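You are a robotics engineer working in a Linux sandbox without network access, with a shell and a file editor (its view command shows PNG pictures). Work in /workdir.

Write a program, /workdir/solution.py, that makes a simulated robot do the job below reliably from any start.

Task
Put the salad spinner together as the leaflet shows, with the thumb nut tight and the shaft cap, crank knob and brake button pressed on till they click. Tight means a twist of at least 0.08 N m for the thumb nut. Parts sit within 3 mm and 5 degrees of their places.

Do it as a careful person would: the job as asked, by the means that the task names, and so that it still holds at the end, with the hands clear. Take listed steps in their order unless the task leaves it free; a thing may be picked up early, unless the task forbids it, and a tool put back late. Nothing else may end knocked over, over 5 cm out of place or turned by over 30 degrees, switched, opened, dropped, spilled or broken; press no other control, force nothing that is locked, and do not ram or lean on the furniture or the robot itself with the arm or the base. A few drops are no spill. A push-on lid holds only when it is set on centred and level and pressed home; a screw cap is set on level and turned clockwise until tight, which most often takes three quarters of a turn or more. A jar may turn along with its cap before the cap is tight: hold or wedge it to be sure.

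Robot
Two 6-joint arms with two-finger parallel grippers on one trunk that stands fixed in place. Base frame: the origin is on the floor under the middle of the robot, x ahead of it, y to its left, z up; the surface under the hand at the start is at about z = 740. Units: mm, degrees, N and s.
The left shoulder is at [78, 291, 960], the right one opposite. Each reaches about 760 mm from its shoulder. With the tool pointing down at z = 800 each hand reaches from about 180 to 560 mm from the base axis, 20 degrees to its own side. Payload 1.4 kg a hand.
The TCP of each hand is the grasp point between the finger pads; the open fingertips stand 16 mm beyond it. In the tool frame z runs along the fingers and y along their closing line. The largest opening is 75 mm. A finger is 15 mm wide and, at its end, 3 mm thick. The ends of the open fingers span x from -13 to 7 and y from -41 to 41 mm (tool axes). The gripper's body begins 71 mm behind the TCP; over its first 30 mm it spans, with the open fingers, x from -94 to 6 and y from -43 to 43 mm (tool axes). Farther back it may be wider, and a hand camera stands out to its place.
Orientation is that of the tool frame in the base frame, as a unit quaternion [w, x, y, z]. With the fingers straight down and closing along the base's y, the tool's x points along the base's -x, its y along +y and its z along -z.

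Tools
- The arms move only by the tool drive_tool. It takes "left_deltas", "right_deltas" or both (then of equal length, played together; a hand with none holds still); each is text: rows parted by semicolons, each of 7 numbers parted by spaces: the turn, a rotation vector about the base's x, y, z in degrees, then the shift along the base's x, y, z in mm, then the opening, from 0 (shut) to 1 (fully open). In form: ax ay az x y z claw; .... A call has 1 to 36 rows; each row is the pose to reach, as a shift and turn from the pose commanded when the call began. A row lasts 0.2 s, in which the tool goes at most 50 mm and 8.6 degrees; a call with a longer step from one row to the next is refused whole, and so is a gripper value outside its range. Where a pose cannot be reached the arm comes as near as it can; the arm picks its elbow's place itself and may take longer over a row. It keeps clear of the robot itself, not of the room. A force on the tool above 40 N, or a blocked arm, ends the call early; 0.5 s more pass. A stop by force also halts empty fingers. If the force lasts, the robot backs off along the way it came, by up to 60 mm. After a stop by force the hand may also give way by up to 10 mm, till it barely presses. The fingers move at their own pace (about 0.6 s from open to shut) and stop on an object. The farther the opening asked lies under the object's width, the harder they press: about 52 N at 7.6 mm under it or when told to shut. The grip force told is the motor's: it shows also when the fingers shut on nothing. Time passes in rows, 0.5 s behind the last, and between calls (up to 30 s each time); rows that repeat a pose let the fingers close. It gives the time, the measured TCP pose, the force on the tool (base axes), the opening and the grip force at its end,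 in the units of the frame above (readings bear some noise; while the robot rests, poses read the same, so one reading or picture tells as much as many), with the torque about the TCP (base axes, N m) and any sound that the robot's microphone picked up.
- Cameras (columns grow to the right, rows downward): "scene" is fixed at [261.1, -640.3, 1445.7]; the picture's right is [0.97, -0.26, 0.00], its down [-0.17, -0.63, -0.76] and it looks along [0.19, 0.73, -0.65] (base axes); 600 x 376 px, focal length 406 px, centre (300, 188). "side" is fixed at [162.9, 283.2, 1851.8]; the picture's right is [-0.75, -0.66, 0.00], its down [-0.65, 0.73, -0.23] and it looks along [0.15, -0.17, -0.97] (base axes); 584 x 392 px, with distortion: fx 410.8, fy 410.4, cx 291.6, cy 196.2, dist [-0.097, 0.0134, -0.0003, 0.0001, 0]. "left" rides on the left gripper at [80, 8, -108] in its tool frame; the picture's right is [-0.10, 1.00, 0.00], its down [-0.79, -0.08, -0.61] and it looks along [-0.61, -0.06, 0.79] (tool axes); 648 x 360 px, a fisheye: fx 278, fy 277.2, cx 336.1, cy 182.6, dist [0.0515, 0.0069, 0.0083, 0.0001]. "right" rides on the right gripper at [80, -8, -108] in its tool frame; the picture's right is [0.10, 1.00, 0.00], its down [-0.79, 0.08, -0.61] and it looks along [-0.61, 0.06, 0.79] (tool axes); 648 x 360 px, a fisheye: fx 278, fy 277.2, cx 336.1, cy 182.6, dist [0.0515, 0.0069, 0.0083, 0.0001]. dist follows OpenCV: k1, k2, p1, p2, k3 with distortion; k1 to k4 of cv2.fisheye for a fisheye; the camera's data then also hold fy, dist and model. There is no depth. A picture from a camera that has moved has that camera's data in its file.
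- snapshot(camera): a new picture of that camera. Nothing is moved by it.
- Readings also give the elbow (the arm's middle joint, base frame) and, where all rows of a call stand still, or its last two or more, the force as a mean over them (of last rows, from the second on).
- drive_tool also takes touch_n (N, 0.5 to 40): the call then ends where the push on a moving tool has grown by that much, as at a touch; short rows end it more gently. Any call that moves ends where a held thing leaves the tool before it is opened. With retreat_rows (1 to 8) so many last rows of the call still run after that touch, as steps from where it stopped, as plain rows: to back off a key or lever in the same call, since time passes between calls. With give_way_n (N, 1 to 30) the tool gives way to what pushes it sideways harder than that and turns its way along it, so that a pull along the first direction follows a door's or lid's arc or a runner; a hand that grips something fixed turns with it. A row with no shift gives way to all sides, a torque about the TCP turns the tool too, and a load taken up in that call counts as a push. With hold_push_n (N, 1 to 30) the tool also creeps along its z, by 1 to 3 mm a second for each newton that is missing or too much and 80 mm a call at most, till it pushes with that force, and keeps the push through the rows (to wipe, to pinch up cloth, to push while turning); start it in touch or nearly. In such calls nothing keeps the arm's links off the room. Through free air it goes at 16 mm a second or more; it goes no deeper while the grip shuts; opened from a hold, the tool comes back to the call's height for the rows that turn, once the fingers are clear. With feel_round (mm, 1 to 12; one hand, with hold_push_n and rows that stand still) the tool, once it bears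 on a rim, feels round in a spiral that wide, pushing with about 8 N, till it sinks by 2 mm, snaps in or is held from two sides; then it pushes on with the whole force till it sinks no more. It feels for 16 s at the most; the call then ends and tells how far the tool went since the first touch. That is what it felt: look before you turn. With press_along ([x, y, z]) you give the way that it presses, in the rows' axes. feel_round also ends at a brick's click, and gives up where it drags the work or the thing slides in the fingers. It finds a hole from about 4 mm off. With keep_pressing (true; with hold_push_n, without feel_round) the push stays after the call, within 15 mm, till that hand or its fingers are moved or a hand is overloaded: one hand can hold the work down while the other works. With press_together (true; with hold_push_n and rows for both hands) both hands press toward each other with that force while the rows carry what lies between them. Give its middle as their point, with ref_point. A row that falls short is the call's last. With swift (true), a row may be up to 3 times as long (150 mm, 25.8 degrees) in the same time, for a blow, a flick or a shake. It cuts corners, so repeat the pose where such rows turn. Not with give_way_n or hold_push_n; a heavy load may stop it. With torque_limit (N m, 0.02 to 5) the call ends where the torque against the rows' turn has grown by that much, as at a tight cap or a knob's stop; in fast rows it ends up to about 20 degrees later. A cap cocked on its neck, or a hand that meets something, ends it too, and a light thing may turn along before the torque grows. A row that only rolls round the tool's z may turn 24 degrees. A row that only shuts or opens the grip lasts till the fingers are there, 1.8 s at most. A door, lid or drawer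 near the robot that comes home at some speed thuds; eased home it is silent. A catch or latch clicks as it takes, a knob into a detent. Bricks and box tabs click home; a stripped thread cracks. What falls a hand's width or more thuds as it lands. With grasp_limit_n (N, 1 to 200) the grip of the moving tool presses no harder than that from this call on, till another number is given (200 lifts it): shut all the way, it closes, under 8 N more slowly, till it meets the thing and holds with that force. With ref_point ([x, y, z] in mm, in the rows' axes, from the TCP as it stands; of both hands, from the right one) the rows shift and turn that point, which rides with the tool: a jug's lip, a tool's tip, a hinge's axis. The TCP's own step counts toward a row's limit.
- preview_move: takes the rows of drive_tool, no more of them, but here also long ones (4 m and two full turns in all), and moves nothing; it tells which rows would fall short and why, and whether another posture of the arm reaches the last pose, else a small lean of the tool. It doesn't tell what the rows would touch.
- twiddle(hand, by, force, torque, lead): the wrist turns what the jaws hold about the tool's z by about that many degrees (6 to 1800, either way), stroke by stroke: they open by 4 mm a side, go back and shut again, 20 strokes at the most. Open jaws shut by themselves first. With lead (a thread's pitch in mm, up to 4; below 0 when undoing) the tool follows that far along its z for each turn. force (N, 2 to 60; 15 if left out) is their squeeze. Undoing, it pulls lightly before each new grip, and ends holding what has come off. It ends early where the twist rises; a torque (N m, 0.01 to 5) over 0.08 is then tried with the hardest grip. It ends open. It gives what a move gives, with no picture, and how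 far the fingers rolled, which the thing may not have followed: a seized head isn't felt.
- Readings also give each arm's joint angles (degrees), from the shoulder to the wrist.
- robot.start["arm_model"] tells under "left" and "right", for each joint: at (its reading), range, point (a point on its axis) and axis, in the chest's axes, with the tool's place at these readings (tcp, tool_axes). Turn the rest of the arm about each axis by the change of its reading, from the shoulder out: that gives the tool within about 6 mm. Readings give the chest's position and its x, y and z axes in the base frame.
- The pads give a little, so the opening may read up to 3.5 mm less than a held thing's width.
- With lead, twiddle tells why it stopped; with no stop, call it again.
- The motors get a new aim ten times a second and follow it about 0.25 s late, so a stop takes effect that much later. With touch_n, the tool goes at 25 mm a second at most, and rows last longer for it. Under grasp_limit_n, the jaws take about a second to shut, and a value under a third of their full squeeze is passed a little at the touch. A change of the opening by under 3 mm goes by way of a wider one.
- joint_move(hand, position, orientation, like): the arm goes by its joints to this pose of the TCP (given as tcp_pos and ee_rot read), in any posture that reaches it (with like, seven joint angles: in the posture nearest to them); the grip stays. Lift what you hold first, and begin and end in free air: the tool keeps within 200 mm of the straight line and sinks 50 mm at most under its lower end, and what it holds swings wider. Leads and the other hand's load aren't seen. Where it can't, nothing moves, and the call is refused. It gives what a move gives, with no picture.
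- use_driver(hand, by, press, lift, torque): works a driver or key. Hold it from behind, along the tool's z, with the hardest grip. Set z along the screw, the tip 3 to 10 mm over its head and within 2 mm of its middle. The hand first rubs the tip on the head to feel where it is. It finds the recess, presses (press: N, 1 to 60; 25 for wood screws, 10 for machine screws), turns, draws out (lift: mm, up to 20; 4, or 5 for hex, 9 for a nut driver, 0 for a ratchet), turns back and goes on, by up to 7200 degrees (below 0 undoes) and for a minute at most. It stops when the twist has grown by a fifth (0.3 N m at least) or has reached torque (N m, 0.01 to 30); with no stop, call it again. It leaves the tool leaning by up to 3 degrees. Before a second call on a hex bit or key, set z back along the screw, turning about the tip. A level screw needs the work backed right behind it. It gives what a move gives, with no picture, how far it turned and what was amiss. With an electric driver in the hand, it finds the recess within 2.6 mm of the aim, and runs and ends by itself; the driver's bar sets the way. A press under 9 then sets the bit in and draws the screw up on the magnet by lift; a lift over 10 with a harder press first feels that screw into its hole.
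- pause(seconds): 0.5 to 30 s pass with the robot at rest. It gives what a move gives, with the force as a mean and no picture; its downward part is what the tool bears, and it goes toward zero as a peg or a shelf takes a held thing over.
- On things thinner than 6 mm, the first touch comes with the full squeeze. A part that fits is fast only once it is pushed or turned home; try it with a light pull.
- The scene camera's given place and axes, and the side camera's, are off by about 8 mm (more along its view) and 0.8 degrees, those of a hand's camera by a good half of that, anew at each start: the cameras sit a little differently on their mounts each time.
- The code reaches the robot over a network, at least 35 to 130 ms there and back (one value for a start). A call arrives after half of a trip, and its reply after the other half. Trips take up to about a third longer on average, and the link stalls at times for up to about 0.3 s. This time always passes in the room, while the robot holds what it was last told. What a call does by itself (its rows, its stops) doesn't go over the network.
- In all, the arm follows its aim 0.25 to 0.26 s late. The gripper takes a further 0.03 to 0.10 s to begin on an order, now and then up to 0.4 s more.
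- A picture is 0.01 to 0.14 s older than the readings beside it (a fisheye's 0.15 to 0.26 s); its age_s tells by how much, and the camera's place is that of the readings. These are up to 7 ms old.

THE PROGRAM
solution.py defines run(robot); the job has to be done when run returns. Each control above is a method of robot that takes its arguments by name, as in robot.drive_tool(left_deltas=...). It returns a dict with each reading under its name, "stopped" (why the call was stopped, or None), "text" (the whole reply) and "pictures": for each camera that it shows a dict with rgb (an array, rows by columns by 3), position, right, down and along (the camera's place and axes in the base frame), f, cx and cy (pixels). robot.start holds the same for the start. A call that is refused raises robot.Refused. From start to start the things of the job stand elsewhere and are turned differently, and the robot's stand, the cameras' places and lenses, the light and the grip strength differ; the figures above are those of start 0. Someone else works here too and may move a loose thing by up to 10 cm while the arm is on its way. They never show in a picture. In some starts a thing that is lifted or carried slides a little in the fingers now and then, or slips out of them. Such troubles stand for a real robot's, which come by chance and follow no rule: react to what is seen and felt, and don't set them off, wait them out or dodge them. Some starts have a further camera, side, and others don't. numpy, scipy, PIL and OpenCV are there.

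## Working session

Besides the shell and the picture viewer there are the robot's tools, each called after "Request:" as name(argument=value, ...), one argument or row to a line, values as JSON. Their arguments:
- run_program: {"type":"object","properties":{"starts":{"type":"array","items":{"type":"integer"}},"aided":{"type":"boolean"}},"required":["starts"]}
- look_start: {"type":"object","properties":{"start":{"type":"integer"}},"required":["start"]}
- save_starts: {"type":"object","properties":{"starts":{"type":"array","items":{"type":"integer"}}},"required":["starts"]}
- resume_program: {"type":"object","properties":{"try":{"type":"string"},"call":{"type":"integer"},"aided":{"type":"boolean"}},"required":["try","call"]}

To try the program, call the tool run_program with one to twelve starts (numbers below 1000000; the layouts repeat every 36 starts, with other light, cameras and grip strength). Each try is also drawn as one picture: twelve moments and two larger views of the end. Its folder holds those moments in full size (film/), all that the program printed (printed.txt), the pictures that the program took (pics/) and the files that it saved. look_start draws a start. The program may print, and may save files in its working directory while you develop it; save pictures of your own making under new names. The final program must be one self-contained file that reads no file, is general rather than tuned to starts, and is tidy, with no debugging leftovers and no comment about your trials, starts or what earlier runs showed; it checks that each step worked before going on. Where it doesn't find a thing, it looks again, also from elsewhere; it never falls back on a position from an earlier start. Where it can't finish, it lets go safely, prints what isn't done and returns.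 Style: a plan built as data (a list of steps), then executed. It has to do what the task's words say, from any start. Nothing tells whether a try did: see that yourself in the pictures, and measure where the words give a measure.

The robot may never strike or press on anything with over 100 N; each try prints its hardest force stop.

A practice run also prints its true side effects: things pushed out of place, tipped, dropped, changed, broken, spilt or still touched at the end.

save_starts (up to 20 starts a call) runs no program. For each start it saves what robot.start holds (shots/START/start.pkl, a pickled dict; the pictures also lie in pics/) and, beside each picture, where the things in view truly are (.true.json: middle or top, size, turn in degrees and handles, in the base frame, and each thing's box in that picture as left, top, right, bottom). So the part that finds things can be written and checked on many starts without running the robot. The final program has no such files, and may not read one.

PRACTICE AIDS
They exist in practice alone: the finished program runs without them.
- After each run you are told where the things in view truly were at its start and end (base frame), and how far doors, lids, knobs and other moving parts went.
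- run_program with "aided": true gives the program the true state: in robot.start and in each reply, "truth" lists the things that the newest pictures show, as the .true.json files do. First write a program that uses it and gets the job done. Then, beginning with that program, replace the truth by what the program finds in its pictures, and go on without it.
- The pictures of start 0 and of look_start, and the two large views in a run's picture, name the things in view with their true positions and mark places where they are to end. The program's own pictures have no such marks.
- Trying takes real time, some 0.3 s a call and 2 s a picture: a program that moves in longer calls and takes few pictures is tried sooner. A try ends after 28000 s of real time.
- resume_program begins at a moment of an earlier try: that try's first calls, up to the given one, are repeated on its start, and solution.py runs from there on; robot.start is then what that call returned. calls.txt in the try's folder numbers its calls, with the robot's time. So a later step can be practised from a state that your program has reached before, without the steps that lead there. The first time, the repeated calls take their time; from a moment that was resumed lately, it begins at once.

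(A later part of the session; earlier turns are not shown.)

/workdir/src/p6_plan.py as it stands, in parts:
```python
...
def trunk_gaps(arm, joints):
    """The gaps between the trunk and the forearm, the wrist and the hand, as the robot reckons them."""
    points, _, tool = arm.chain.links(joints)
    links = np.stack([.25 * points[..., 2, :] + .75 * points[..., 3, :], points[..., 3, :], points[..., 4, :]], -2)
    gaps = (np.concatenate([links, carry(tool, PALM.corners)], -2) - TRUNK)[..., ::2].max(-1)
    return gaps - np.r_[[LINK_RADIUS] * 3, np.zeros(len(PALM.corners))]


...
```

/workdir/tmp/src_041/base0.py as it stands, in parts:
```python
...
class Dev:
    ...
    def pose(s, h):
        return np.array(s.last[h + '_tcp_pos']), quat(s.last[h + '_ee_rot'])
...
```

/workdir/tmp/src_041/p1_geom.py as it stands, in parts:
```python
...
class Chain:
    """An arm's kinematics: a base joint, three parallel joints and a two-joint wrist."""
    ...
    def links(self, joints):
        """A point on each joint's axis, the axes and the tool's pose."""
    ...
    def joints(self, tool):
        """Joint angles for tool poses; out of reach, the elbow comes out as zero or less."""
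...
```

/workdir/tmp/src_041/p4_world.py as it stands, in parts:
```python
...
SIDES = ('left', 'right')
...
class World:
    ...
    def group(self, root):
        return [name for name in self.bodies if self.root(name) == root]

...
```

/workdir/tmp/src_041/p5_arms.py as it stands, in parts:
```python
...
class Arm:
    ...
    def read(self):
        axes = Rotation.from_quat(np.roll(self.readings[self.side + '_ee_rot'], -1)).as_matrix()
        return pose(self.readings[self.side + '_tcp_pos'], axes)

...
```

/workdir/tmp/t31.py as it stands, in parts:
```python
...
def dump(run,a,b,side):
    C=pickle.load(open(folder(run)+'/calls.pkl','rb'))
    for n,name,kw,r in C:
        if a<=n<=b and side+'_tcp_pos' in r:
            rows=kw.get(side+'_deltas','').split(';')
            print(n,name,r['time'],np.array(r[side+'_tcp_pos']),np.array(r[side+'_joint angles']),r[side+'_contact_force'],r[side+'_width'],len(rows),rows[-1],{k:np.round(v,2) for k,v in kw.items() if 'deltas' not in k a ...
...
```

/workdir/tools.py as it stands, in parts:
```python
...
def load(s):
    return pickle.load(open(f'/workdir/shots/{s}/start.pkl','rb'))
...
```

```bash
cd /workdir; f() { sed -n "/^\[$2 /,/^\[$3 /p" runs/041_start$1/log.txt | grep -v "update\|search\|choose\|hole" | cut -c1-230; }; echo 110; grep -v "update\|search\|choose\|hole" runs/041_start110/log.txt | sed -n '/checkpoint button/,$p' | cut -c1-230; echo 124; grep -v "update\|search\|choose\|hole" runs/041_start124/log.txt | sed -n '/checkpoint cap/,/checkpoint wheel/p' | cut -c1-230; echo 131; grep -v "update\|search\|choose\|hole" runs/041_start131/log.txt | sed -n '/checkpoint button/,$p' | cut -c1-200
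```

```text
110
[523 2685s] == checkpoint button call 523
[530 2706s] located button E[265.7 -17.2 748. ] y-0 t0.0 
[530 2706s] move button left last cost 8.65 site (0, 0, 9) pick [  63.   38.  108.   35.   90. -102.] pitch 0 goal [435.  -2. 851.] [  44.   50.   58.   73.   90. -102.] pitch 0 tilt 0 yaw 19
[533 2717s]   reply ["left hand out of reach, approached as far as the arm can: row 11 (row 11: the arm would meet the robot's body; short by 8.0 mm and 0.0 degrees)"]
[533 2717s] TROUBLE the left arm did not get through
[533 2717s] move button right last cost 13.86 site (0, 0, 9) pick [  63.   33.  117.   29.   92. -108.] pitch 0 goal [435.  -2. 851.] [  45.   49.   58.   71.   91. -100.] pitch 0 tilt 0 yaw -26
[541 2734s]   reply ["right hand out of reach, approached as far as the arm can: row 12 (row 12: the arm would meet the robot's body; short by 10.0 mm and 3.0 degrees)"]
[541 2734s] TROUBLE the right arm did not get through
[541 2734s] move button left last cost 14.18 site (0, 0, 9) pick [ 54.  40. 102.  34.  96.  54.] pitch 8 goal [435.  -2. 851.] [39. 58. 43. 73. 90. -2.] pitch 8 tilt 0 yaw -41
[552 2759s]   settled [-0.5  0.6 -1.1] trim [-0.07  0.01 -0.23  0.16 -0.11 -0.02]
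[553 2760s]   reply ["left hand out of reach, approached as far as the arm can: row 2 (row 2: the arm would meet the robot's body; short by 8.0 mm and 0.0 degrees)"]
[553 2760s] TROUBLE the left arm did not get through
[553 2765s] move button left relay cost 15.56 site (0, 0, 7) pick [ 67.  39. 110.  32.  98. -98.] pitch 8 goal [317. -38. 755.] [53. 56. 70. 55. 90. -0.] pitch 0 tilt 8 yaw 112
[557 2779s]   reply ["left hand out of reach, approached as far as the arm can: row 11 (row 11: the arm would meet the robot's body; short by 18.0 mm and 0.0 degrees)"]
[557 2779s] TROUBLE the left arm did not get through
[557 2783s] move button left relay cost 19.35 site (0, 0, 8.5) pick [51. 51. 84. 52. 85. 36.] pitch 7 goal [317. -38. 755.] [53. 55. 71. 55. 90. -0.] pitch 0 tilt 8 yaw -38
[562 2801s]   settled [-0.7  0.7 -1.2] trim [0. 0. 0. 0. 0. 0.]
[564 2808s]   fingers 0 25.10 tool [262.4 -13.9 761.2]
[565 2810s] took button E[266.5 -15.4 780.7] y0 t0.2  w 25.10
[574 2835s] located button E[315.4 -35.3 760. ] y0 t0.3 
[574 2835s] move button right last cost 1.43 site (0, 0, 9) pick [ 48.  31. 115.  16.  92.  -3.] pitch 16 goal [435.  -2. 851.] [40. 44. 68. 51. 93. -0.] pitch 16 tilt 0 yaw -11
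[583 2862s]   settled [-0.2 -0.5 -0.1] trim [ 0.14 -0.2  -0.17  0.15  0.22  0.07]
[585 2868s]   fingers 0 24.90 tool [313.5 -36.6 772.4]
[586 2870s] took button E[317.3 -33.7 794.7] y-0 t0.6  w 24.90
[589 2885s]   watch 2 [351.3 112.3 949. ] [ 25. -11. 133.  12.  67. -20.]
[591 2889s]   in hand button E[434.8  -1.3 918.2] y-11 t1.8  miss [ 0.2  0.6 60.5] | lid E[493.5  10.7 860.7] y-78 t0.2 
[593 2898s]   settled [-0.1 -0.4 -1.4] trim [ 0.01  0.1  -0.59  0.35  0.19  0.07]
[595 2903s]   in hand button E[436.   -4.6 872. ] y-11 t2.8  miss [ 1.  -2.6 14.3] | lid E[493.5  10.9 860.7] y-78 t0.1 
[599 2918s]   settled [0.3 0.1 0.2] trim [-0.1  -0.01 -0.62  0.4  -0.16 -0.02]
[601 2923s]   in hand button E[435.   -1.  873.4] y-11 t1.1  miss [ 0.1  0.7 15.6] | lid E[493.5  10.9 860.7] y-78 t0.1 
[602 2927s]   settled [-0.  -0.   0.4] trim [-0.1  -0.01 -0.62  0.4  -0.16 -0.02]
[604 2935s]   press 3 {}  off [0.1 1.1 0.7] F [0.9, 0.9, 5.2] w 24.90 
[606 2950s]   reply ['heard: snap']
[606 2950s]   press 14 {'ff': 1}  off [-0.7  1.1 -0.5] F [-2.0, -1.9, 0.6] w 25.00 
[610 2963s] checked lid button E[435.6  -2.3 857.6] y-12 t0.1 
[610 2963s] clearing
[617 2982s] END pics 130 cpu 142.69
124
[156 858s] == checkpoint cap call 156
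[163 894s] located cap E[270.6 252.1 748.3] y0 t0.2 
[163 896s] move cap left relay cost 18.83 site (0, 0, 10) pick [ 18.  23. 136.  24.  92. -15.] pitch 8 goal [314. 115. 755.] [ 41.  29. 117.  28.  90. -28.] pitch 0 tilt 8 yaw -36
[168 922s]   settled [-0.5 -1.   0.7] trim [ 0.13 -0.35 -0.23  0.27  0.08  0.19]
[170 928s] TROUBLE the hand does not get to the cap
[170 930s] move cap left relay cost 19.26 site (0, 0, 10) pick [ 10.  24. 134.  24.  89.   7.] pitch 8 goal [314. 115. 755.] [ 42.  30. 116.  29.  90. -27.] pitch 0 tilt 8 yaw -66
[175 945s]   settled [-1.  -0.7 -0.7] trim [-0.01 -0.08 -0.36  0.2  -0.    0.01]
[177 956s] TROUBLE the hand does not get to the cap
[177 958s] move cap left relay cost 20.98 site (0, 0, 10) pick [  5.  29. 130.  31.  85.  17.] pitch 15 goal [314. 116. 754.] [ 43.  37. 107.  40.  94. -25.] pitch 10 tilt 5 yaw -81
[183 983s]   settled [ 0.1  0.6 -0.5] trim [-0.16 -0.17 -0.4   0.24  0.01 -0.17]
[185 992s]   fingers 0 18.80 tool [271.8 252.9 766.8]
[186 996s] took cap E[274.3 251.9 783.3] y-0 t0.2  w 18.80
[196 1056s] located cap E[314.1 118.5 761.5] y-0 t0.4 
[196 1056s] move cap left last cost 0.86 site (0, 0, 9.5) pick [ 39.  24. 125.  18.  87. -24.] pitch 8 goal [492. 107. 863.] [24. 48. 57. 63. 90.  5.] pitch 7 tilt 2 yaw 44
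[200 1073s]   settled [-0.9  0.7 -1.6] trim [0. 0. 0. 0. 0. 0.]
[202 1085s]   fingers 0 18.80 tool [311.1 120.3 773. ]
[203 1092s] took cap E[311.7 116.6 795. ] y0 t0.3  w 18.80
[208 1119s]   watch 2 [388.5  11.2 958.8] [ 43.   7. 114.   8.  88.   4.]
[210 1124s]   in hand cap E[491.7 108.4 909.3] y44 t1.6  miss [-0.8  0.8 37.8] | disc E[492.1 107.2 850.5] y-53 t1.4 
[212 1134s]   settled [ 0.1 -0.2 -1.2] trim [-0.05  0.04  0.04 -0.11  0.02  0.09]
[214 1142s]   in hand cap E[493.6 108.6 885.8] y45 t3.2  miss [ 0.9  1.1 14.3] | disc E[492.1 107.2 850.5] y-53 t1.4 
[215 1150s]   settled [-0.4 -0.1 -0.8] trim [-0.05  0.04  0.04 -0.11  0.02  0.09]
[217 1174s]   press 3 {}  off [-0.8  0.   0.4] F [2.0, -0.8, 4.2] w 18.80 
[219 1191s]   reply ['heard: snap']
[219 1191s]   press 14 {'ff': 1}  off [-1.8  1.5 -0.6] F [-2.4, 0.7, -0.6] w 18.80 
[223 1206s] checked disc cap E[492.1 107.1 871.6] y44 t1.4 
[223 1206s] == checkpoint wheel call 223
131
[515 2599s] == checkpoint button call 515
[521 2618s] located button E[287.7 224.5 759.6] y-180 t4.6 
[521 2618s] move button right last cost 1.66 site (0, 0, 9) pick [68. 63. 57. 31. 96.  5.] pitch 28 goal [437.  -3. 851.] [39. 36. 82. 37. 93.  5.] pitch 24 tilt 0 yaw 153
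[532 2649s]   settled [ 0.7 -0.4  0.3] trim [-0.06 -0.08 -0.59  0.37  0.03 -0.13]
[534 2655s]   fingers 0 25.10 tool [285.2 221.8 770.6]
[535 2658s] took button E[289.1 227.  795.3] y-180 t5.0  w 25.10
[539 2673s]   watch 2 [350.  110.9 950.4] [ 25. -14. 135.  11.  66. -19.]
[541 2678s]   in hand button E[432.6  -3.6 921.4] y153 t1.5  miss [-4.5 -1.  63.7] | lid E[495.9   8.6 860.7] y-79 t0.1 
[544 2691s]   settled [-0.   0.1 -0.1] trim [-0.06 -0.08 -0.49  0.35 -0.   -0.01]
[546 2695s]   in hand button E[437.9  -4.2 873.6] y153 t1.0  miss [ 0.8 -1.6 15.9] | lid E[495.9   8.8 860.7] y-79 t0.1 
[547 2699s]   settled [0.3 0.5 0.9] trim [-0.06 -0.08 -0.49  0.35 -0.   -0.01]
[549 2708s]   press 3 {}  off [0.5 1.1 1.2] F [-0.6, -0.9, 3.7] w 25.10 
[551 2725s]   press 14 {'ff': 1}  off [0.  0.6 1.6] F [1.9, 0.6, 0.5] w 25.10 
[552 2741s]   press 19 {'ff': 1}  off [-0.1  0.7  1.6] F [2.2, 2.3, 2.5] w 25.20 
[553 2755s]   press 26 {'ff': 1}  off [0.2 0.4 1.2] F [1.7, 0.9, 3.2] w 25.20 
[556 2767s]   in hand button E[435.3  -3.2 872.4] y153 t0.1  miss [-2.1 -0.8 14.6] | lid E[496.3   9.  860.8] y-79 t0.1 
[559 2781s]   settled [ 0.4 -0.  -0.8] trim [-0.14 -0.12 -0.38  0.22  0.   -0.03]
[561 2785s]   in hand button E[438.1  -2.4 873.6] y153 t0.2  miss [ 0.7 -0.1 15.8] | lid E[496.3   9.1 860.8] y-79 t0.1 
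[563 2792s]   settled [-0.4 -0.3 -1.7] trim [-0.06  0.03 -0.59  0.41 -0.01  0.05]
[565 2801s]   press 3 {}  off [0.2 1.3 1.4] F [-0.8, 0.0, 4.9] w 25.20 
[567 2816s]   press 14 {'ff': 1}  off [-0.5  1.7  2.2] F [3.4, 1.6, 2.3] w 25.20 
[568 2826s]   press 19 {'ff': 1}  off [-0.3  1.2  1.7] F [-0.7, -0.4, 0.4] w 25.20 
[569 2835s]   press 26 {'ff': 1}  off [-1.3  1.2  1.1] F [-0.8, -2.6, 1.7] w 25.20 
[572 2846s]   in hand button E[434.4  -2.6 872.1] y153 t0.4  miss [-2.7 -1.  14.3] | lid E[496.1   9.6 860.8] y-79 t0.1 
[574 2857s]   settled [ 0.4 -0.2 -1.9] trim [-0.04  0.09 -0.55  0.33  0.08  0.06]
[576 2861s]   in hand button E[437.4  -1.7 872.1] y153 t0.2  miss [ 0.2 -0.2 14.4] | lid E[496.1   9.7 860.8] y-79 t0.1 
[578 2869s]   press 3 {}  off [0.3 0.7 1. ] F [0.4, -0.3, 4.5] w 25.20 
[580 2880s]   press 14 {'ff': 1}  off [0.2 0.4 1.4] F [1.0, 0.3, 2.7] w 25.20 
[581 2889s]   press 19 {'ff': 1}  off [-0.4  0.8  1.5] F [2.0, 1.2, 2.5] w 25.20 
[582 2900s]   press 26 {'ff': 1}  off [ 0.5 -0.5  1.1] F [2.5, 2.1, 3.2] w 25.20 
[583 2903s] TROUBLE the button does not go on
[596 2939s] located button E[312.4 108.2 759.5] y-0 t0.5 
[596 2939s] move button left last cost 1.58 site (0, 0, 9) pick [ 37.  22. 130.  11.  91.   7.] pitch 16 goal [438.  -2. 851.] [38. 44. 68. 51. 87. -4.] pitch 16 tilt 0 yaw -12
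[604 2962s]   settled [-0.8 -0.4 -0.8] trim [ 0.1  -0.08 -0.26  0.24  0.06  0.03]
[606 2967s]   fingers 0 24.90 tool [310.6 109.5 771.1]
[607 2970s] took button E[315.4 107.1 793.6] y0 t0.5  w 24.90
[610 2984s]   watch 2 [ 351.3 -116.4  951.3] [ 25. -13. 134.  12.  69. -20.]
[612 2989s]   in hand button E[438.6  -1.9 920. ] y-12 t2.9  miss [ 2.  -0.8 62.3] | lid E[495.9  10.  860.7] y-79 t0.2 
[618 3011s]   settled [-0.7 -0.3  0.1] trim [-0.1   0.03 -0.79  0.46 -0.02  0.17]
[620 3015s]   in hand button E[436.5  -1.3 873.8] y-12 t0.6  miss [-0.3 -0.2 16. ] | lid E[495.7  10.2 860.7] y-79 t0.2 
[622 3024s]   press 3 {}  off [ 0.5 -0.5  1.3] F [0.4, 0.0, 2.7] w 24.90 
[624 3039s]   reply ['heard: snap']
[624 3039s]   press 14 {'ff': 1}  off [0.7 0.3 0.8] F [3.6, -3.2, 1.4] w 24.90 
[628 3050s] checked lid button E[436.7  -1.1 857.7] y-12 t0.1 
[628 3050s] clearing
[635 3068s] END pics 136 cpu 135.25
```

```bash
cd /workdir; cat src/p4*.py
```

```text
# ---------------------------------------------------------------- finding things

SIDES = ('left', 'right')
STRAY, STRAY_RANGE = np.array([.14, .09, .09, .1, .1, .1]), 25.
COLOUR = {'bowl': 'tinted', 'basket': 'green', 'disc': 'yellow', 'lid': 'white', 'wheel': 'red', 'gear': 'red',
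          'cap': 'green', 'nut': 'black', 'knob': 'white', 'button': 'orange'}
LARGE = ('lid', 'disc', 'basket', 'bowl')
SMALL = ('wheel', 'gear', 'cap', 'nut', 'knob', 'button')
TOOTHED, TUMBLING = ('wheel', 'gear'), SMALL[1:]
HOLE = {'cap': 3.3, 'nut': 3.3, 'knob': 3.3, 'button': 6.3}
CELL = 3.
# For the search from above: the height of the part's mark, and (inner radius, outer radius, weight) of rings.
PATTERN = {
    'lid': (11, [(0, 88, 1), (102, 118, -1)]), 'disc': (10, [(0, 72, 1), (88, 104, -1)]),
    'basket': (45, [(0, 65, 1), (105, 125, -1)]), 'bowl': (1, [(57, 74, 1), (25, 48, -.6), (88, 100, -.4)]),
    'wheel': (10, [(0, 27, 1), (43, 52, -1)]), 'gear': (8, [(0, 11, 1), (22, 30, -1)]),
    'cap': (9, [(0, 8, 1), (19, 26, -1)]), 'nut': (9, [(0, 10, 1), (20, 27, -1)]),
    'knob': (31, [(0, 7, 1), (15, 22, -1)]), 'button': (8, [(0, 10, 1), (21, 28, -1)])}


def window(inner, outer):
    half = int(outer / CELL) + 1
    distance = CELL * np.hypot(*np.ogrid[-half:half + 1, -half:half + 1])
    inside = ((distance >= inner) & (distance <= outer)).astype(np.float32)
    return inside / inside.sum()


def phases(name):
    """Guesses for a toothed part: turned by a third of a tooth either way."""
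    return [(name, np.eye(6)[5] * SHAPES[name].period / way) for way in (3, -3) if name in TOOTHED]


class World:
    """Where the parts are and how the arms' readings err."""

    def __init__(self):
        self.belief, self.bodies, self.stances, self.clicked = Belief(), {}, {}, set()
        self.count, self.gains = 0, {side: np.ones(3) for side in SIDES}
        for side in SIDES:
            self.belief.reset((side, 'mount'), [3, 3, 5.5, .35, .35, .35])
            self.belief.reset((side, 'zero'), np.full(6, 1.8))
            self.belief.reset((side, 'base'), np.full(3, 6.))
            self.belief.reset((side, 'sag'), [0, .03, .04, .3, .35, .3], [0, .055, .02, .5, .7, .5])

    def note(self, stances):
        """Takes note of the arms' postures for a picture."""
        for side, stance in stances.items():
            earlier = self.stances.get(side)
            way = 1e3 if earlier is None else norm(stance.joints - earlier.joints)
            if way < .15:
                stance.stray = earlier.stray
            else:
                self.count += 1
                stance.stray = 'stray', self.count
                if earlier is None:
                    self.belief.reset(stance.stray, STRAY)
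                else:
                    self.belief.follow(stance.stray, earlier.stray, .93 * math.exp(-way / STRAY_RANGE), STRAY)
            self.stances[side] = stance
        return dict(self.stances)

    def accept(self, fit):
        self.belief = fit.belief
        for name, body in self.bodies.items():
            body.rest = body.rest @ nudge(self.belief[name])
            self.belief.mean[self.belief.at[name]] = 0
        current = [stance.stray for stance in self.stances.values()]
        for key in [k for k in self.belief.at if k[0] == 'stray' and k[1] < self.count - 4 and k not in current]:
            self.belief.drop(key)

    def put(self, name, rest, spread, carrier=None):
        self.bodies[name] = Body(carrier, rest)
        self.belief.reset(name, spread)

    def frame(self, name):
        """The pose of a thing that is not held."""
        body = self.bodies[name]
        return body.rest if body.carrier is None else self.frame(body.carrier) @ body.rest

    def middle(self, name):
        return carry(self.frame(name), Z * SHAPES[name].height / 2)

    def root(self, name):
        carrier = self.bodies[name].carrier
        return self.root(carrier) if carrier in self.bodies else carrier or name

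    def group(self, root):
        return [name for name in self.bodies if self.root(name) == root]

    def sight(self, picture, belief=None):
        return Sight(picture, self.bodies, belief or self.belief)

    def outlined(self, names):
        """The clear bowl's outline is of use only while it is empty."""
        return [name for name in names if name != 'bowl' or self.group(name) == [name]]

    def fit(self, pictures, names, reaches=(6, 4, 2.5, 1.5, 1.5), guesses=(), start=None):
        """The best fit from a start, or from a guess: a thing and a change of its pose."""
        names, fits = self.outlined(names), []
        for name, change in [(None, 0), *guesses]:
            mean = (start or self.belief).mean.copy()
            mean[self.belief.at.get(name, [])] += change
            fits.append(fit_outlines(pictures, self.bodies, self.belief, names, reaches, mean))
        return max(fits, key=lambda fit: fit.share(*names))

    def refit(self, pictures, names):
        """A fit that allows for the cameras being much farther off than usual."""
        prior = self.belief.copy()
        for picture in pictures:
            prior.loosen(picture.stances[picture.side].stray, 6 * STRAY)
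        return fit_outlines(pictures, self.bodies, prior, self.outlined(names), (16, 12, 9, 6, 4, 2.5, 1.5, 1.5))

    def overhead(self, pictures, colours, xs, ys, heights, but):
        """For each picture, maps of a level surface.

        They show the colours, what is in view, how sharp that is, and the x at which each line of sight meets the table.
        """
        cells = grid(xs, ys)
        points = np.c_[cells, heights(cells)]
        for picture in pictures:
            sight = self.sight(picture)
            coarse = grid(range(0, picture.rgb.shape[0], 4), range(0, picture.rgb.shape[1], 4))[:, ::-1]
            depths = sight.cast(coarse, but)[0].reshape(-(-picture.rgb.shape[0] // 4), -1)
            depths = cv2.erode(np.minimum(depths, 5e3).astype(np.float32), np.ones((3, 3)))
            spots, rays = sight.project(points), points - sight.eye
            seen = picture.contains(spots) & (pixels(depths, spots / 4) > norm(rays) - 3)
            sharpness = np.clip(-unit(rays)[:, 2] * (400 / norm(rays)) ** 2, 0, 2)
            behind = sight.eye[0] + rays[:, 0] * (sight.eye[2] - TABLE_TOP) / np.maximum(-rays[:, 2], 1)
            like = pixels(np.max([likeness(colour, picture.rgb) for colour in colours], 0).astype(np.float32), spots)
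            yield [a.reshape(len(xs), -1).astype(np.float32) for a in (like, seen, sharpness, behind)]

    def ground(self, places, part=None):
        """The height of the board or the table at these places, or of what is built where a small part may lie."""
        if 'board' not in self.bodies:
            return np.full(places.shape[:-1], BOARD_TOP)
        x, y = np.moveaxis(places[..., :2] - self.bodies['board'].rest[:2, 3], -1, 0)
        heights = np.where((x > BOARD_FRONT) & (abs(y) < BOARD_SIDE), BOARD_TOP, TABLE_TOP)
        for plate in ('lid', 'wheel') if part in SMALL else ():
            if COLOUR[plate] != COLOUR[part] and plate in self.group('bowl'):
                top = carry(self.frame(plate), 11 * Z)
                heights = np.where(norm(places[..., :2] - top[:2]) < SHAPES[plate].radius - 3, top[2], heights)
        return heights

    def search(self, name, pictures, around=None, within=150.):
        """The likeliest places of a part as (score, foot), best first."""
        lift, colours, but, leaflet = PATTERN[name][0], [COLOUR[name]], [name, 'board'], np.inf
        low, high = np.array([150., -640]), np.array([780., 680])
        if 'board' in self.bodies:
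            board = self.bodies['board'].rest[:2, 3]
            low, high = board + [TABLE_FRONT - 5, -600], board + [LEAFLET_FRONT - SHAPES[name].radius * (name in LARGE), 600]
        if name in LARGE and name in self.group('bowl'):
            lift += self.frame(name)[2, 3] - BOARD_TOP
            but += self.group('bowl')
            colours += ['red'] * ('gear' in but)
            low[1], high[1] = low[1] + 250, high[1] - 250
            leaflet = self.frame('board')[0, 3] + LEAFLET_FRONT if name == 'lid' else np.inf
        if around is not None:
            low, high = np.maximum(low, around[:2] - within), np.minimum(high, around[:2] + within)
        border = PATTERN[name][1][-1][1]
        xs, ys = (np.arange(a - border, b + border, CELL) for a, b in zip(low, high))
        total, weights = 0, .3
        maps = self.overhead(pictures, colours, xs, ys, lambda cells: self.ground(cells, name) + lift, but)
        for like, seen, sharpness, behind in maps:
            score, covered = 0, 1
            for inner, outer, weight in PATTERN[name][1]:
                counts = seen if weight > 0 else seen * (behind < leaflet)
                area = cv2.filter2D(counts, -1, window(inner, outer))
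                score = score + weight * cv2.filter2D(like * counts, -1, window(inner, outer)) / np.maximum(area, .02)
                covered = covered * ramp(area, *((.3, .9) if weight > 0 else (0, .3)))
            total, weights = total + score * covered * sharpness, weights + covered * sharpness
        score, cells = (total / weights).ravel(), grid(xs, ys)
        score[((cells < low) | (cells > high)).any(1)] = 0
        found = []
        for _ in range(5):
            best = cells[score.argmax()]
            found.append((score.max(), np.r_[best, self.ground(best, name)]))
            score[norm(cells - best) < border] = 0
        return found

    def amount(self, pictures, colour, points, but, belief=None):
        """The mean likeness at points (any shape, the last but one axis is averaged) where they are in view."""
        total, count = 0, 1e-6
        for picture in pictures:
            sight = self.sight(picture, belief)
            flat = points.reshape(-1, 3)
            spots = sight.project(flat)
            seen = picture.contains(spots) & (sight.cast(spots, but)[0] > norm(flat - sight.eye) - 3)
            like = likeness(colour, pixels(picture.rgb, spots))
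            total = total + (like * seen).reshape(points.shape[:-1]).sum(-1)
            count = count + seen.reshape(points.shape[:-1]).sum(-1)
        return total / count

    def find_handle(self, pictures, frame):
        """The lid's pose with the turn that its green handle shows."""
        yaws = np.arange(0, 360, 3)
        patch = grid((-6, 0, 6), range(-30, 31, 10), (26, 35)) + [*HANDLE, 0]
        options = frame @ pose(axes=about(Z, yaws))
        green = self.amount(pictures, 'green', carry(options, patch), ['lid'])
        return options[(green + np.roll(green, 3) + np.roll(green, -3)).argmax()]

    def over_wheel(self, picture, points):
        """The log colours at points over the wheel, and how far from its middle each line of sight meets its plate.

        That is infinite where something else is in the way.
        """
        sight, frame = self.sight(picture), self.frame('wheel')
        eye, flat = carry(inverse(frame), sight.eye), points.reshape(-1, 3)
        rays, spots = (flat - eye) * (11 - eye[2]) / (flat - eye)[:, 2:], sight.project(carry(frame, flat))
        free = picture.contains(spots) & (sight.cast(spots, ['wheel'])[0] > norm(rays) - 3)
        return (np.log(pixels(picture.rgb, spots) + 8).reshape(points.shape),
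                np.where(free, norm((eye + rays)[:, :2]), np.inf).reshape(points.shape[:-1]))

    def find_pin(self, pictures):
        """Turns the wheel by whole teeth to where its metal pin shows, as a grey ridge or by its bright top.

        In doubt, the present turn stays. Returns the chosen turn's lead over the others.
        """
        frame, turns = self.frame('wheel'), pose(axes=about(Z, np.arange(26) * 360 / 26))
        tops, score = carry(turns, [[*CRANK_PIN, 24]]), np.zeros(26)
        for picture in pictures:
            rays = tops - carry(inverse(frame), self.sight(picture).eye)
            across = np.multiply.outer([-4, 4, -1, 0, 1], unit(np.cross(rays, Z)))
            logs, radii = self.over_wheel(picture, tops + across - np.outer(np.linspace(0, 11, 9), Z))
            grey = logs @ [-1, 1, 0]
            ridge = np.clip(grey[2:].mean(0) - grey[:2].max(0) - .08, -.06, .35) * (radii.max(0) < 30.3)
            logs, radii = self.over_wheel(picture, tops + np.r_[ring(1.2, 4), ring(4.8, 12)])
            spot = np.clip(logs[:, :4, 1].mean(1) - logs[:, 4:, 1].max(1) - .12, 0, .5) * np.isfinite(radii.max(1))
            score += (3.3 * ridge.sum(1) + 10 * spot) * min(1, 200 / norm(rays[0, 0])) ** 2
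        best = score.argmax() if score.max() > score[0] + 2.3 else 0
        self.turn_to('wheel', frame @ turns[best])
        return score[best] - np.delete(score, best).max()

    def find_mount(self, picture):
        """A first guess of how the camera sits, from the outlines of the fingers."""
        sight, key = self.sight(picture), (picture.side, 'mount')
        steps = grid(np.arange(-9, 9.1, .75), np.arange(-9, 9.1, .75), np.arange(-15, 15.1, 1.5))
        dark, score = np.log(picture.rgb.max(-1) + 8), 0
        for way in FINGERS:
            points, _, normals, _ = sight.outline((picture.side, way))
            points = carry(sight.to_camera @ sight.frame((picture.side, way))[0], points)
            spots = picture.project(points - steps[:, None])
            step = pixels(dark, spots + 1.5 * normals) - pixels(dark, spots - 1.5 * normals)
            score = score + np.clip(step, -.5, .5).sum(1)
        return key, steps, score

    def find_board(self, pictures):
        """The board's place from its edges and the table's, near the bowl that stands on it."""
        guess = self.bodies['bowl'].rest[:3, 3] * [1, 1, 0] + [-45, 0, BOARD_TOP]
        self.put('board', pose(guess), [3, 3, 0, 0, 0, .2])
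        points, _, _, outward = SHAPES['board'].edges[SHAPES['board'].is_mark].transpose(1, 0, 2)
        steps = np.arange(-120, 120, 1.5)
        for axis in (X, Y):
            edge, score = abs(outward @ axis) > .5, 0
            for picture in pictures:
                sight = self.sight(picture)
                trial = points[edge] + guess + steps[:, None, None] * axis
                spots = [sight.project(trial + way * outward[edge]) for way in (-2, 2)]
                inside, outside = (np.log(pixels(picture.rgb, s)[..., 2] + 8) for s in spots)
                score = score + (np.clip(inside - outside, -.3, .3) * picture.contains(spots[0])).sum(1)
            guess = guess + axis * steps[(score * np.exp(-(steps / 150) ** 2)).argmax()]
        self.put('board', pose(guess), [3, 3, 0, 0, 0, .2])

    def calibrate(self, pictures):
        """Finds the large parts in pictures from many postures, and with them the arms' errors."""
        fingers = list(product(SIDES, FINGERS))
        for side in SIDES:
            guesses = [self.find_mount(p) for p in pictures if p.side == side]
            key, steps, _ = guesses[0]
            self.belief.mean[self.belief.at[key][:3]] = steps[sum(score for _, _, score in guesses).argmax()]
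        for name in LARGE:
            score, foot = self.search(name, pictures)[0]
            if score < .1:
                raise Trouble(f'the {name} is not to be seen')
            lean = 5 if name in ('lid', 'disc') else 0
            self.put(name, pose(foot), [15, 15, lean + .2, lean + .1, lean + .1, 8 * (name == 'lid')])
        self.bodies['lid'].rest = self.find_handle(pictures, self.bodies['lid'].rest)
        prior = self.belief
        self.belief = self.fit(pictures, fingers, (2.5, 1.5)).belief
        self.belief = self.fit(pictures, LARGE, (24, 20, 16, 12, 8, 6, 4, 3)).belief
        lid = self.sight(pictures[0]).frame('lid')[0]
        self.bodies['lid'].rest = self.find_handle(pictures, lid) @ inverse(nudge(self.belief['lid']))
        self.find_board(pictures)
        prior.reset('board', self.belief.spread('board'))
        fit = fit_outlines(pictures, self.bodies, prior, fingers + ['board', *LARGE], (4, 3, 2, 1.5, 1.5),
                           self.belief.mean)
        if min(fit.share(name) for name in LARGE) < .25:
            raise Trouble('the pictures do not agree')
        self.accept(fit)
        self.balance(pictures)
        return fit

    def balance(self, pictures):
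        """Takes each camera's colour cast out, by the colour of the board."""
        points = carry(self.bodies['board'].rest, grid(range(-150, 100, 20), range(-400, 400, 20), [0]))
        for side in SIDES:
            own, colours = [p for p in pictures if p.side == side], []
            for picture in own:
                sight = self.sight(picture)
                spots = sight.project(points)
                colours += list(pixels(picture.rgb, spots[picture.contains(spots) & (sight.cast(spots)[1] == 'wood')]))
            cast = np.log(np.array(colours) + 8) - WOOD
            gains = np.exp(-np.median(cast - cast[:, 1:2], axis=0))
            self.gains[side] *= gains
            for picture in own:
                picture.rgb *= gains

    def rests(self, name, foot):
        """The ways in which a part may rest near a place, as (pose, spread, handicap)."""
        shape, around = SHAPES[name], ring(SHAPES[name].radius + 12, 16)
        levels = self.ground(foot + around) if foot[2] < 800 else foot[2:]
        options = [(pose(np.r_[foot[:2], level]), [8, 8, .3, .3, .3, shape.twist], 0) for level in set(levels)]

        def tipped(way, tilt, height, spread):
            axes = about(Z, way) @ about(Y, tilt) @ about(Z, -way * (name == 'lid'))
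            options.append((pose(np.r_[foot[:2], height] - axes[:, 2] * shape.height / 2, axes), spread, .05))

        if len(set(levels)) > 1:
            downhill = 90 * round(heading(around[levels == TABLE_TOP].mean(0)) / 90)
            for tilt in (20, 45) if name in TUMBLING else (600 / shape.radius,):
                tipped(downhill, tilt, 748 + shape.height / 2, [8, 8, 4, 8, 8, shape.twist])
        for way, level in product(range(0, 180, 30) if name in TUMBLING else (), set(levels)):
            tipped(way, 90, level + shape.radius, [1, 8, 8, 12, 2, 2 * shape.twist])
        return options

    def choose(self, name, pictures, options, carrier=None, reach=10, along=()):
        """Sets a part to the option that fits best. Returns that fit, and its lead over other tilts."""
        names, trials = {name, *along}, []
        for rest, spread, handicap in options:
            self.put(name, rest, spread, carrier)
            fit = self.fit(pictures, names, [r for r in (24, 20, 16, 13, 10, 8, 6, 4) if r <= reach])
            fit = self.fit(pictures, names, (2.5, 2, 1.5), phases(name), fit.belief)
            axis = (rest @ nudge(fit.belief[name]))[:3, 2]
            trials.append((fit.share(*names) - handicap, axis, rest, spread, fit))
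        score, axis, rest, spread, fit = max(trials, key=lambda trial: trial[0])
        self.put(name, rest, spread, carrier)
        return (self.fit(pictures, names, (2.5, 2, 1.5, 1.5), phases(name), fit.belief),
                score - max((trial[0] for trial in trials if abs(trial[1] @ axis) < .92), default=0))

    def find_hole(self, name, pictures):
        """Turns a part over if the sharp ring of its hole, which is in the foot alone, shows at the wrong end.

        Returns how much speaks for the outcome.
        """
        radii = HOLE[name] + np.arange(-2.5, 3.1, .5)
        smooth = np.vander(radii, 3) @ np.linalg.pinv(np.vander(radii, 3))
        evidence = .4 * self.frame(name)[2, 2]
        for picture, (height, way) in product(pictures, ((0, -1), (SHAPES[name].height, 1))):
            sight = self.sight(picture)
            frame = sight.frame(name)[0]
            spokes = carry(frame, np.concatenate([ring(radius, 24, height) for radius in radii]))
            spots, away = sight.project(spokes), norm(spokes - sight.eye)
            seen = (picture.contains(spots) & (sight.cast(spots, [name])[0] > away - 1)).reshape(-1, 24).all(0)
            if seen.sum() >= 7:
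                logs = np.log(pixels(picture.rgb, spots) + 12).reshape(-1, 24, 3)[:, seen]
                rough = np.median(np.sqrt(((logs - np.tensordot(smooth, logs, 1)) ** 2).mean((0, 2))))
                view = ramp(way * unit(sight.eye - spokes[0]) @ frame[:3, 2], .3, .55) * min(1, 200 / away[0]) ** 4
                evidence -= way * view * np.clip(np.log(rough / .015 + 1e-3), -1, 1)
        if evidence < 0:
            self.turn_over(name)
        return abs(evidence)

    def turn_to(self, name, frame):
        """Gives a part another pose of the same outline."""
        body, at = self.bodies[name], self.belief.at[name]
        change = inverse(self.frame(name)) @ frame
        body.rest, step = body.rest @ change, np.eye(len(self.belief.mean))
        step[np.ix_(at, at)] = np.linalg.solve(motions(change), motions(np.eye(4)))
        self.belief.cov = step @ self.belief.cov @ step.T

    def turn_over(self, name):
        self.turn_to(name, self.frame(name) @ pose(Z * SHAPES[name].height, about(X, 180)))
```

```bash
cd /workdir; cat offl.py; cat > tmp/t42.py <<'E'
exec(open('/workdir/offl.py').read())
import re,glob
np.set_printoptions(precision=0,suppress=True,linewidth=220)
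rows=[]
for f in sorted(glob.glob('/workdir/runs/0[2-4]*_start*/calls.pkl')):
    d=f[:-9]; log=open(d+'log.txt').read()
    bad={int(m.group(1)) for m in re.finditer(r"\[(\d+) \d+s\]   reply .*meet the robot's body",log)}
    try: st=pickle.load(open(d+'first.pkl','rb'))
    except Exception: continue
    ch={s:Chain(st['arm_model'][s],st['chest position']) for s in SIDES}
    for n,name,kw,r in pickle.load(open(f,'rb')):
        for s in SIDES:
            if s+'_deltas' in kw and s+'_tcp_pos' in r:
                T=pose(r[s+'_tcp_pos'],Rotation.from_quat(np.roll(r[s+'_ee_rot'],-1)).as_matrix())
                j=ch[s].joints(T)
                class A: chain=ch[s]
                g=trunk_gaps(A,j); P,_,_=ch[s].links(j)
                rows.append((d.split('/')[-2],n,s,n in bad,j,g[:3],g[3:].min(),P[2],P[3],P[4],T[:3,3]))
pickle.dump(rows,open('/workdir/tmp/trunk.pkl','wb'))
for r in rows:
    if r[3]: print(*r)
print()
ok=sorted([r for r in rows if not r[3]],key=lambda r:min(r[5].min(),r[6]))
seen=set()
for r in ok:
    k=(r[0],r[1]//12)
    if k not in seen and len(seen)<22: seen.add(k); print(*r)
E
python3 tmp/t42.py
```

```text
# offline access to a run's pictures and states
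import sys,pickle,glob,numpy as np
src=''.join(open(f).read() for f in sorted(glob.glob('/workdir/src/p*.py')))+open('/workdir/src/dev.py').read()
exec(compile(src,'sol','exec'))
D.log=sys.stdout
class Fake:
    Refused=ValueError
def folder(run): return glob.glob('/workdir/runs/%s*'%run)[0]
def builder(s,run):
    r=Fake(); r.start=first(folder(run)); B=Builder(r); restore(B,s); D.B=B; return B
def at(run,tag): return builder(pickle.load(open(folder(run)+'/state_%s.pkl'%tag,'rb')),run)
def pic(run,n,B=None):
    d=pickle.load(open(glob.glob(folder(run)+'/p%04d_*.pkl'%n)[0],'rb')); B2=builder(d['state'],run)
    p=Picture(d['pic'],d['side'],dict(B2.world.stances),B2.arms[SIDES.index(d['side'])].mount,B2.world.gains[d['side']]); p.n=n
    return B2,p
def show(W,pics,belief=None,crop=None,k=2,dots=True):
    ims=[]
    for p in pics:
        S=W.sight(p,belief); im=(255*(cv2.resize(p.rgb,None,fx=k,fy=k,interpolation=cv2.INTER_CUBIC).clip(0,255)/255)**.8).astype(np.uint8)
        for n in (list(W.bodies)+[(p.side,1),(p.side,-1)])*dots:
            P,uv,nm,c=S.outline(n)
            if not len(P): continue
            off,w=p.edges(uv,nm,c,1.5)
            for (u,v),o,ww in zip(uv,off,w): cv2.circle(im,(int(((u+.5)*k-.5)*16),int(((v+.5)*k-.5)*16)),20,(0,255,255) if ww>.15 and abs(o)<.8 else (255,0,255),-1,cv2.LINE_AA,4)
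        if crop is not None:
            u,v=(S.project(np.array(crop,float)[None])[0]*k).astype(int); im=cv2.getRectSubPix(im,(600,450),(float(u),float(v)))
        ims.append(im)
    return ims
def sheet(ims,cols=3):
    while len(ims)%cols and len(ims)>cols: ims.append(0*ims[0])
    cv2.imwrite('/workdir/tmp/v.png',np.vstack([np.hstack(ims[i:i+cols]) for i in range(0,len(ims),cols)])[...,::-1])

def pics(run,*ns):
    B,p=pic(run,ns[-1]); P=[pic(run,n)[1] for n in ns[:-1]]+[p]
    D.B=B; return B,P
028_start3 34 left True [ 75.  65.  45.  41. 117.  13.] [48. 42.  7.] -5.019481370145911 [ 125.   49. 1072.] [ 188. -193. 1047.] [ 197. -228.  982.] [ 271. -248.  828.]
028_start3 114 right True [ 75.  58.  79.  50. 133. -70.] [ -8. -10. -12.] -17.196378936172522 [ 124.  -66. 1101.] [180. 138. 963.] [178. 129. 889.] [309.  66. 798.]
028_start3 121 right True [ 75.  58.  78.  50. 134. -70.] [ -9. -11. -13.] -17.74435681675405 [ 124.  -64. 1099.] [179. 140. 961.] [177. 132. 888.] [310.  69. 798.]
028_start4 97 right True [ 77.  67.  36.  65. 106. -82.] [ 61.  62. -11.] -8.323459415555448 [ 118.  -44. 1064.] [ 174.  202. 1067.] [177. 217. 994.] [268. 221. 848.]
028_start4 99 right True [ 77.  67.  36.  65. 106. -82.] [ 61.  61. -11.] -8.045242701943351 [ 118.  -44. 1063.] [ 174.  202. 1066.] [177. 217. 994.] [268. 221. 848.]
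029_start61 129 right True [  73.   51.   68.   49.   93. -101.] [72. 56. 13.] 10.538070165798331 [ 126.  -85. 1127.] [ 198.  147. 1061.] [203. 162. 988.] [264. 187. 830.]
029_start61 131 right True [  73.   51.   68.   48.   93. -101.] [71. 54. 13.] 10.634950776302844 [ 126.  -85. 1127.] [ 198.  147. 1059.] [203. 162. 987.] [265. 188. 829.]
029_start61 143 left True [ 33.  18. 137.  21. 105.  23.] [59. 87. 92.] -4.005565883116532 [ 145.  245. 1211.] [ 277.  158. 1015.] [282. 155. 942.] [271. 192. 774.]
029_start61 151 right True [  73.   51.   68.   50.   93. -101.] [72. 56. 14.] 11.113972958788281 [ 127.  -84. 1126.] [ 199.  148. 1061.] [204. 163. 988.] [265. 188. 829.]
029_start61 164 left True [ 33.  19. 136.  22. 105.  23.] [59. 89. 93.] -2.923192344884285 [ 147.  243. 1210.] [ 279.  155. 1015.] [283. 152. 941.] [272. 190. 773.]
038_start97 129 right True [  72.   51.   69.   47.   88. -103.] [68. 50. 23.] 16.345824560561766 [ 131.  -87. 1126.] [ 208.  143. 1055.] [213. 158. 983.] [264. 188. 821.]
040_start136 153 left True [ 31.  58.  48.  39. 105.  24.] [240. 294. 330.] 275.44631782209683 [ 269.  172. 1099.] [ 484.   41. 1088.] [ 520.   19. 1027.] [585.   9. 868.]
040_start75 120 left True [ 54.  19. 124.  43.  99. -75.] [83. 49. 44.] 26.673301810402563 [ 124.  214. 1209.] [ 239.   58. 1048.] [234.  65. 974.] [272. 129. 819.]
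040_start75 124 left True [ 56.  21. 125.  43. 102. -84.] [73. 40. 33.] 16.92930954297924 [ 125.  204. 1206.] [ 230.   50. 1035.] [223.  60. 962.] [272. 127. 812.]
040_start75 126 left True [ 56.  22. 125.  43. 103. -87.] [70. 37. 30.] 14.814647963447555 [ 126.  201. 1205.] [ 227.   48. 1032.] [220.  59. 959.] [272. 126. 810.]
041_start110 533 left True [  63.   32.  106.   43.   90. -102.] [72. 36. 36.] 19.62250886559363 [ 132.  156. 1183.] [ 226.  -30. 1041.] [226. -29. 967.] [266. -16. 801.]
041_start110 541 right True [  62.   29.  116.   33.   91. -107.] [59. 29. 30.] 18.72747835129914 [ 131. -168. 1190.] [ 219.   -3. 1021.] [220.  -2. 947.] [268. -10. 782.]
041_start110 553 left True [ 54.  39. 102.  36.  96.  54.] [67. 97. 99.] 1.7522578142032046 [ 169.  148. 1164.] [ 287.  -15. 1012.] [289. -18. 938.] [267. -16. 767.]
041_start110 557 left True [ 67.  30. 106.  45.  98. -98.] [84. 51. 13.] 5.705919507271574 [ 119.  161. 1189.] [ 203.  -36. 1056.] [203. -36. 982.] [265. -15. 823.]
041_start135 158 right True [ 44.  55.  54.  34. 121.  39.] [177. 223. 255.] 220.768686363045 [ 231. -136. 1110.] [ 413.   38. 1087.] [ 445.   69. 1028.] [536.  69. 882.]

028_start3 118 right False [ 75.  57.  79.  52. 133. -70.] [ -2. -11. -14.] -18.89356901098148 [ 123.  -67. 1104.] [179. 140. 970.] [176. 130. 897.] [308.  66. 806.]
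028_start3 120 right False [ 75.  57.  79.  52. 133. -70.] [  0. -11. -13.] -18.272892965810797 [ 123.  -68. 1105.] [179. 139. 972.] [177. 130. 898.] [308.  66. 808.]
029_start61 162 left False [ 33.  15. 135.  26. 105.  24.] [73. 88. 92.] -3.918292085493704 [ 132.  252. 1215.] [ 278.  156. 1033.] [282. 154. 959.] [271. 191. 791.]
029_start61 141 left False [ 33.  15. 135.  26. 104.  23.] [72. 89. 93.] -3.10658222121711 [ 135.  251. 1215.] [ 279.  156. 1031.] [283. 153. 957.] [271. 190. 790.]
029_start61 168 left False [ 33.  13. 134.  29. 105.  23.] [82. 90. 94.] -1.6538874857772612 [ 127.  256. 1217.] [ 280.  156. 1044.] [284. 153. 970.] [273. 190. 802.]
028_start3 71 left False [ 37.  23. 132.  20.  94.  44.] [ 63.  94. 100.] -0.056977764613691306 [ 158.  225. 1203.] [ 284.  130. 1006.] [290. 126. 932.] [266. 121. 762.]
041_start110 549 left False [ 54.  38. 102.  37.  97.  54.] [66. 95. 98.] 0.20776682525496426 [ 166.  152. 1168.] [ 285.  -14. 1022.] [288. -18. 948.] [265. -14. 777.]
028_start3 72 left False [ 37.  16. 129.  29.  94.  44.] [ 84.  94. 100.] 0.599326147573322 [ 133.  245. 1214.] [ 284.  131. 1047.] [290. 126. 974.] [268. 121. 803.]
041_start110 552 left False [ 54.  38. 101.  37.  96.  54.] [66. 96. 99.] 1.3338240249241835 [ 166.  153. 1169.] [ 286.  -14. 1023.] [289. -18. 949.] [267. -16. 778.]
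040_start94 492 left False [ 24.  28. 128.  43.  83.  23.] [107. 142. 121.] 3.2063269666687404 [ 190.  242. 1194.] [332. 178. 995.] [311. 188. 925.] [213. 190. 783.]
041_start116 457 left False [61. 52. 69. 54. 95. 47.] [ 71. 101. 103.] 3.7048741312278253 [ 173.  100. 1121.] [ 291. -108. 1043.] [ 293. -113.  969.] [ 269. -105.  799.]
040_start94 490 left False [ 24.  28. 128.  43.  83.  24.] [106. 142. 121.] 3.7616265704490957 [ 189.  242. 1194.] [332. 177. 997.] [311. 187. 926.] [214. 189. 784.]
031_start58 473 left False [ 25.  28. 127.  44.  83.  24.] [107. 143. 122.] 4.239652830158576 [ 189.  241. 1194.] [333. 176. 998.] [312. 185. 927.] [214. 189. 786.]
031_start58 124 left False [-33.  20. 126.  38.  92. -23.] [ 79. 119. 115.] 5.928441037313348 [ 151.  360. 1208.] [ 309.  464. 1041.] [305. 461. 967.] [250. 454. 804.]
039_start85 137 left False [ 35.  26. 122.  38.  66.  40.] [ 93. 131. 125.] 7.171824033519158 [ 171.  224. 1198.] [ 321.  120. 1024.] [315. 124. 950.] [224.  72. 814.]
039_start85 131 left False [ 34.  28. 123.  35.  67.  40.] [ 96. 132. 125.] 7.390251430435313 [ 180.  218. 1193.] [ 322.  121. 1008.] [315. 125. 934.] [224.  76. 797.]
041_start110 531 left False [56. 41. 87. 52. 98. 32.] [ 78. 103. 103.] 8.0520379137443 [ 166.  141. 1161.] [ 293.  -51. 1057.] [293. -51. 983.] [271. -21. 815.]
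031_start58 480 left False [ 24.  25. 126.  47.  83.  23.] [108. 147. 126.] 9.14450524217881 [ 181.  246. 1199.] [ 337.  176. 1013.] [316. 185. 943.] [221. 188. 800.]
028_start4 84 right False [ 64.  60.  54.  51. 103.  44.] [58. 85. 93.] 9.154253408200333 [ 168.  -76. 1092.] [ 275.  148. 1047.] [283. 165. 975.] [296. 174. 804.]
029_start61 220 left False [ 16.  17. 136.  30.  91.  21.] [ 82. 122. 118.] 9.701200586882237 [ 154.  273. 1212.] [ 312.  228. 1021.] [308. 229. 947.] [255. 230. 784.]
039_start85 573 left False [59. 48. 74. 52. 93. 49.] [ 77. 107. 112.] 11.100980503819358 [ 172.  116. 1138.] [ 297.  -89. 1063.] [302. -96. 989.] [ 275. -101.  819.]
041_start139 290 right False [-44.  -0. 120.  58.  57. -75.] [166. 148.  74.] 11.991168257679021 [  74. -313. 1224.] [ 248. -482. 1153.] [ 250. -483. 1079.] [ 285. -440.  916.]
```

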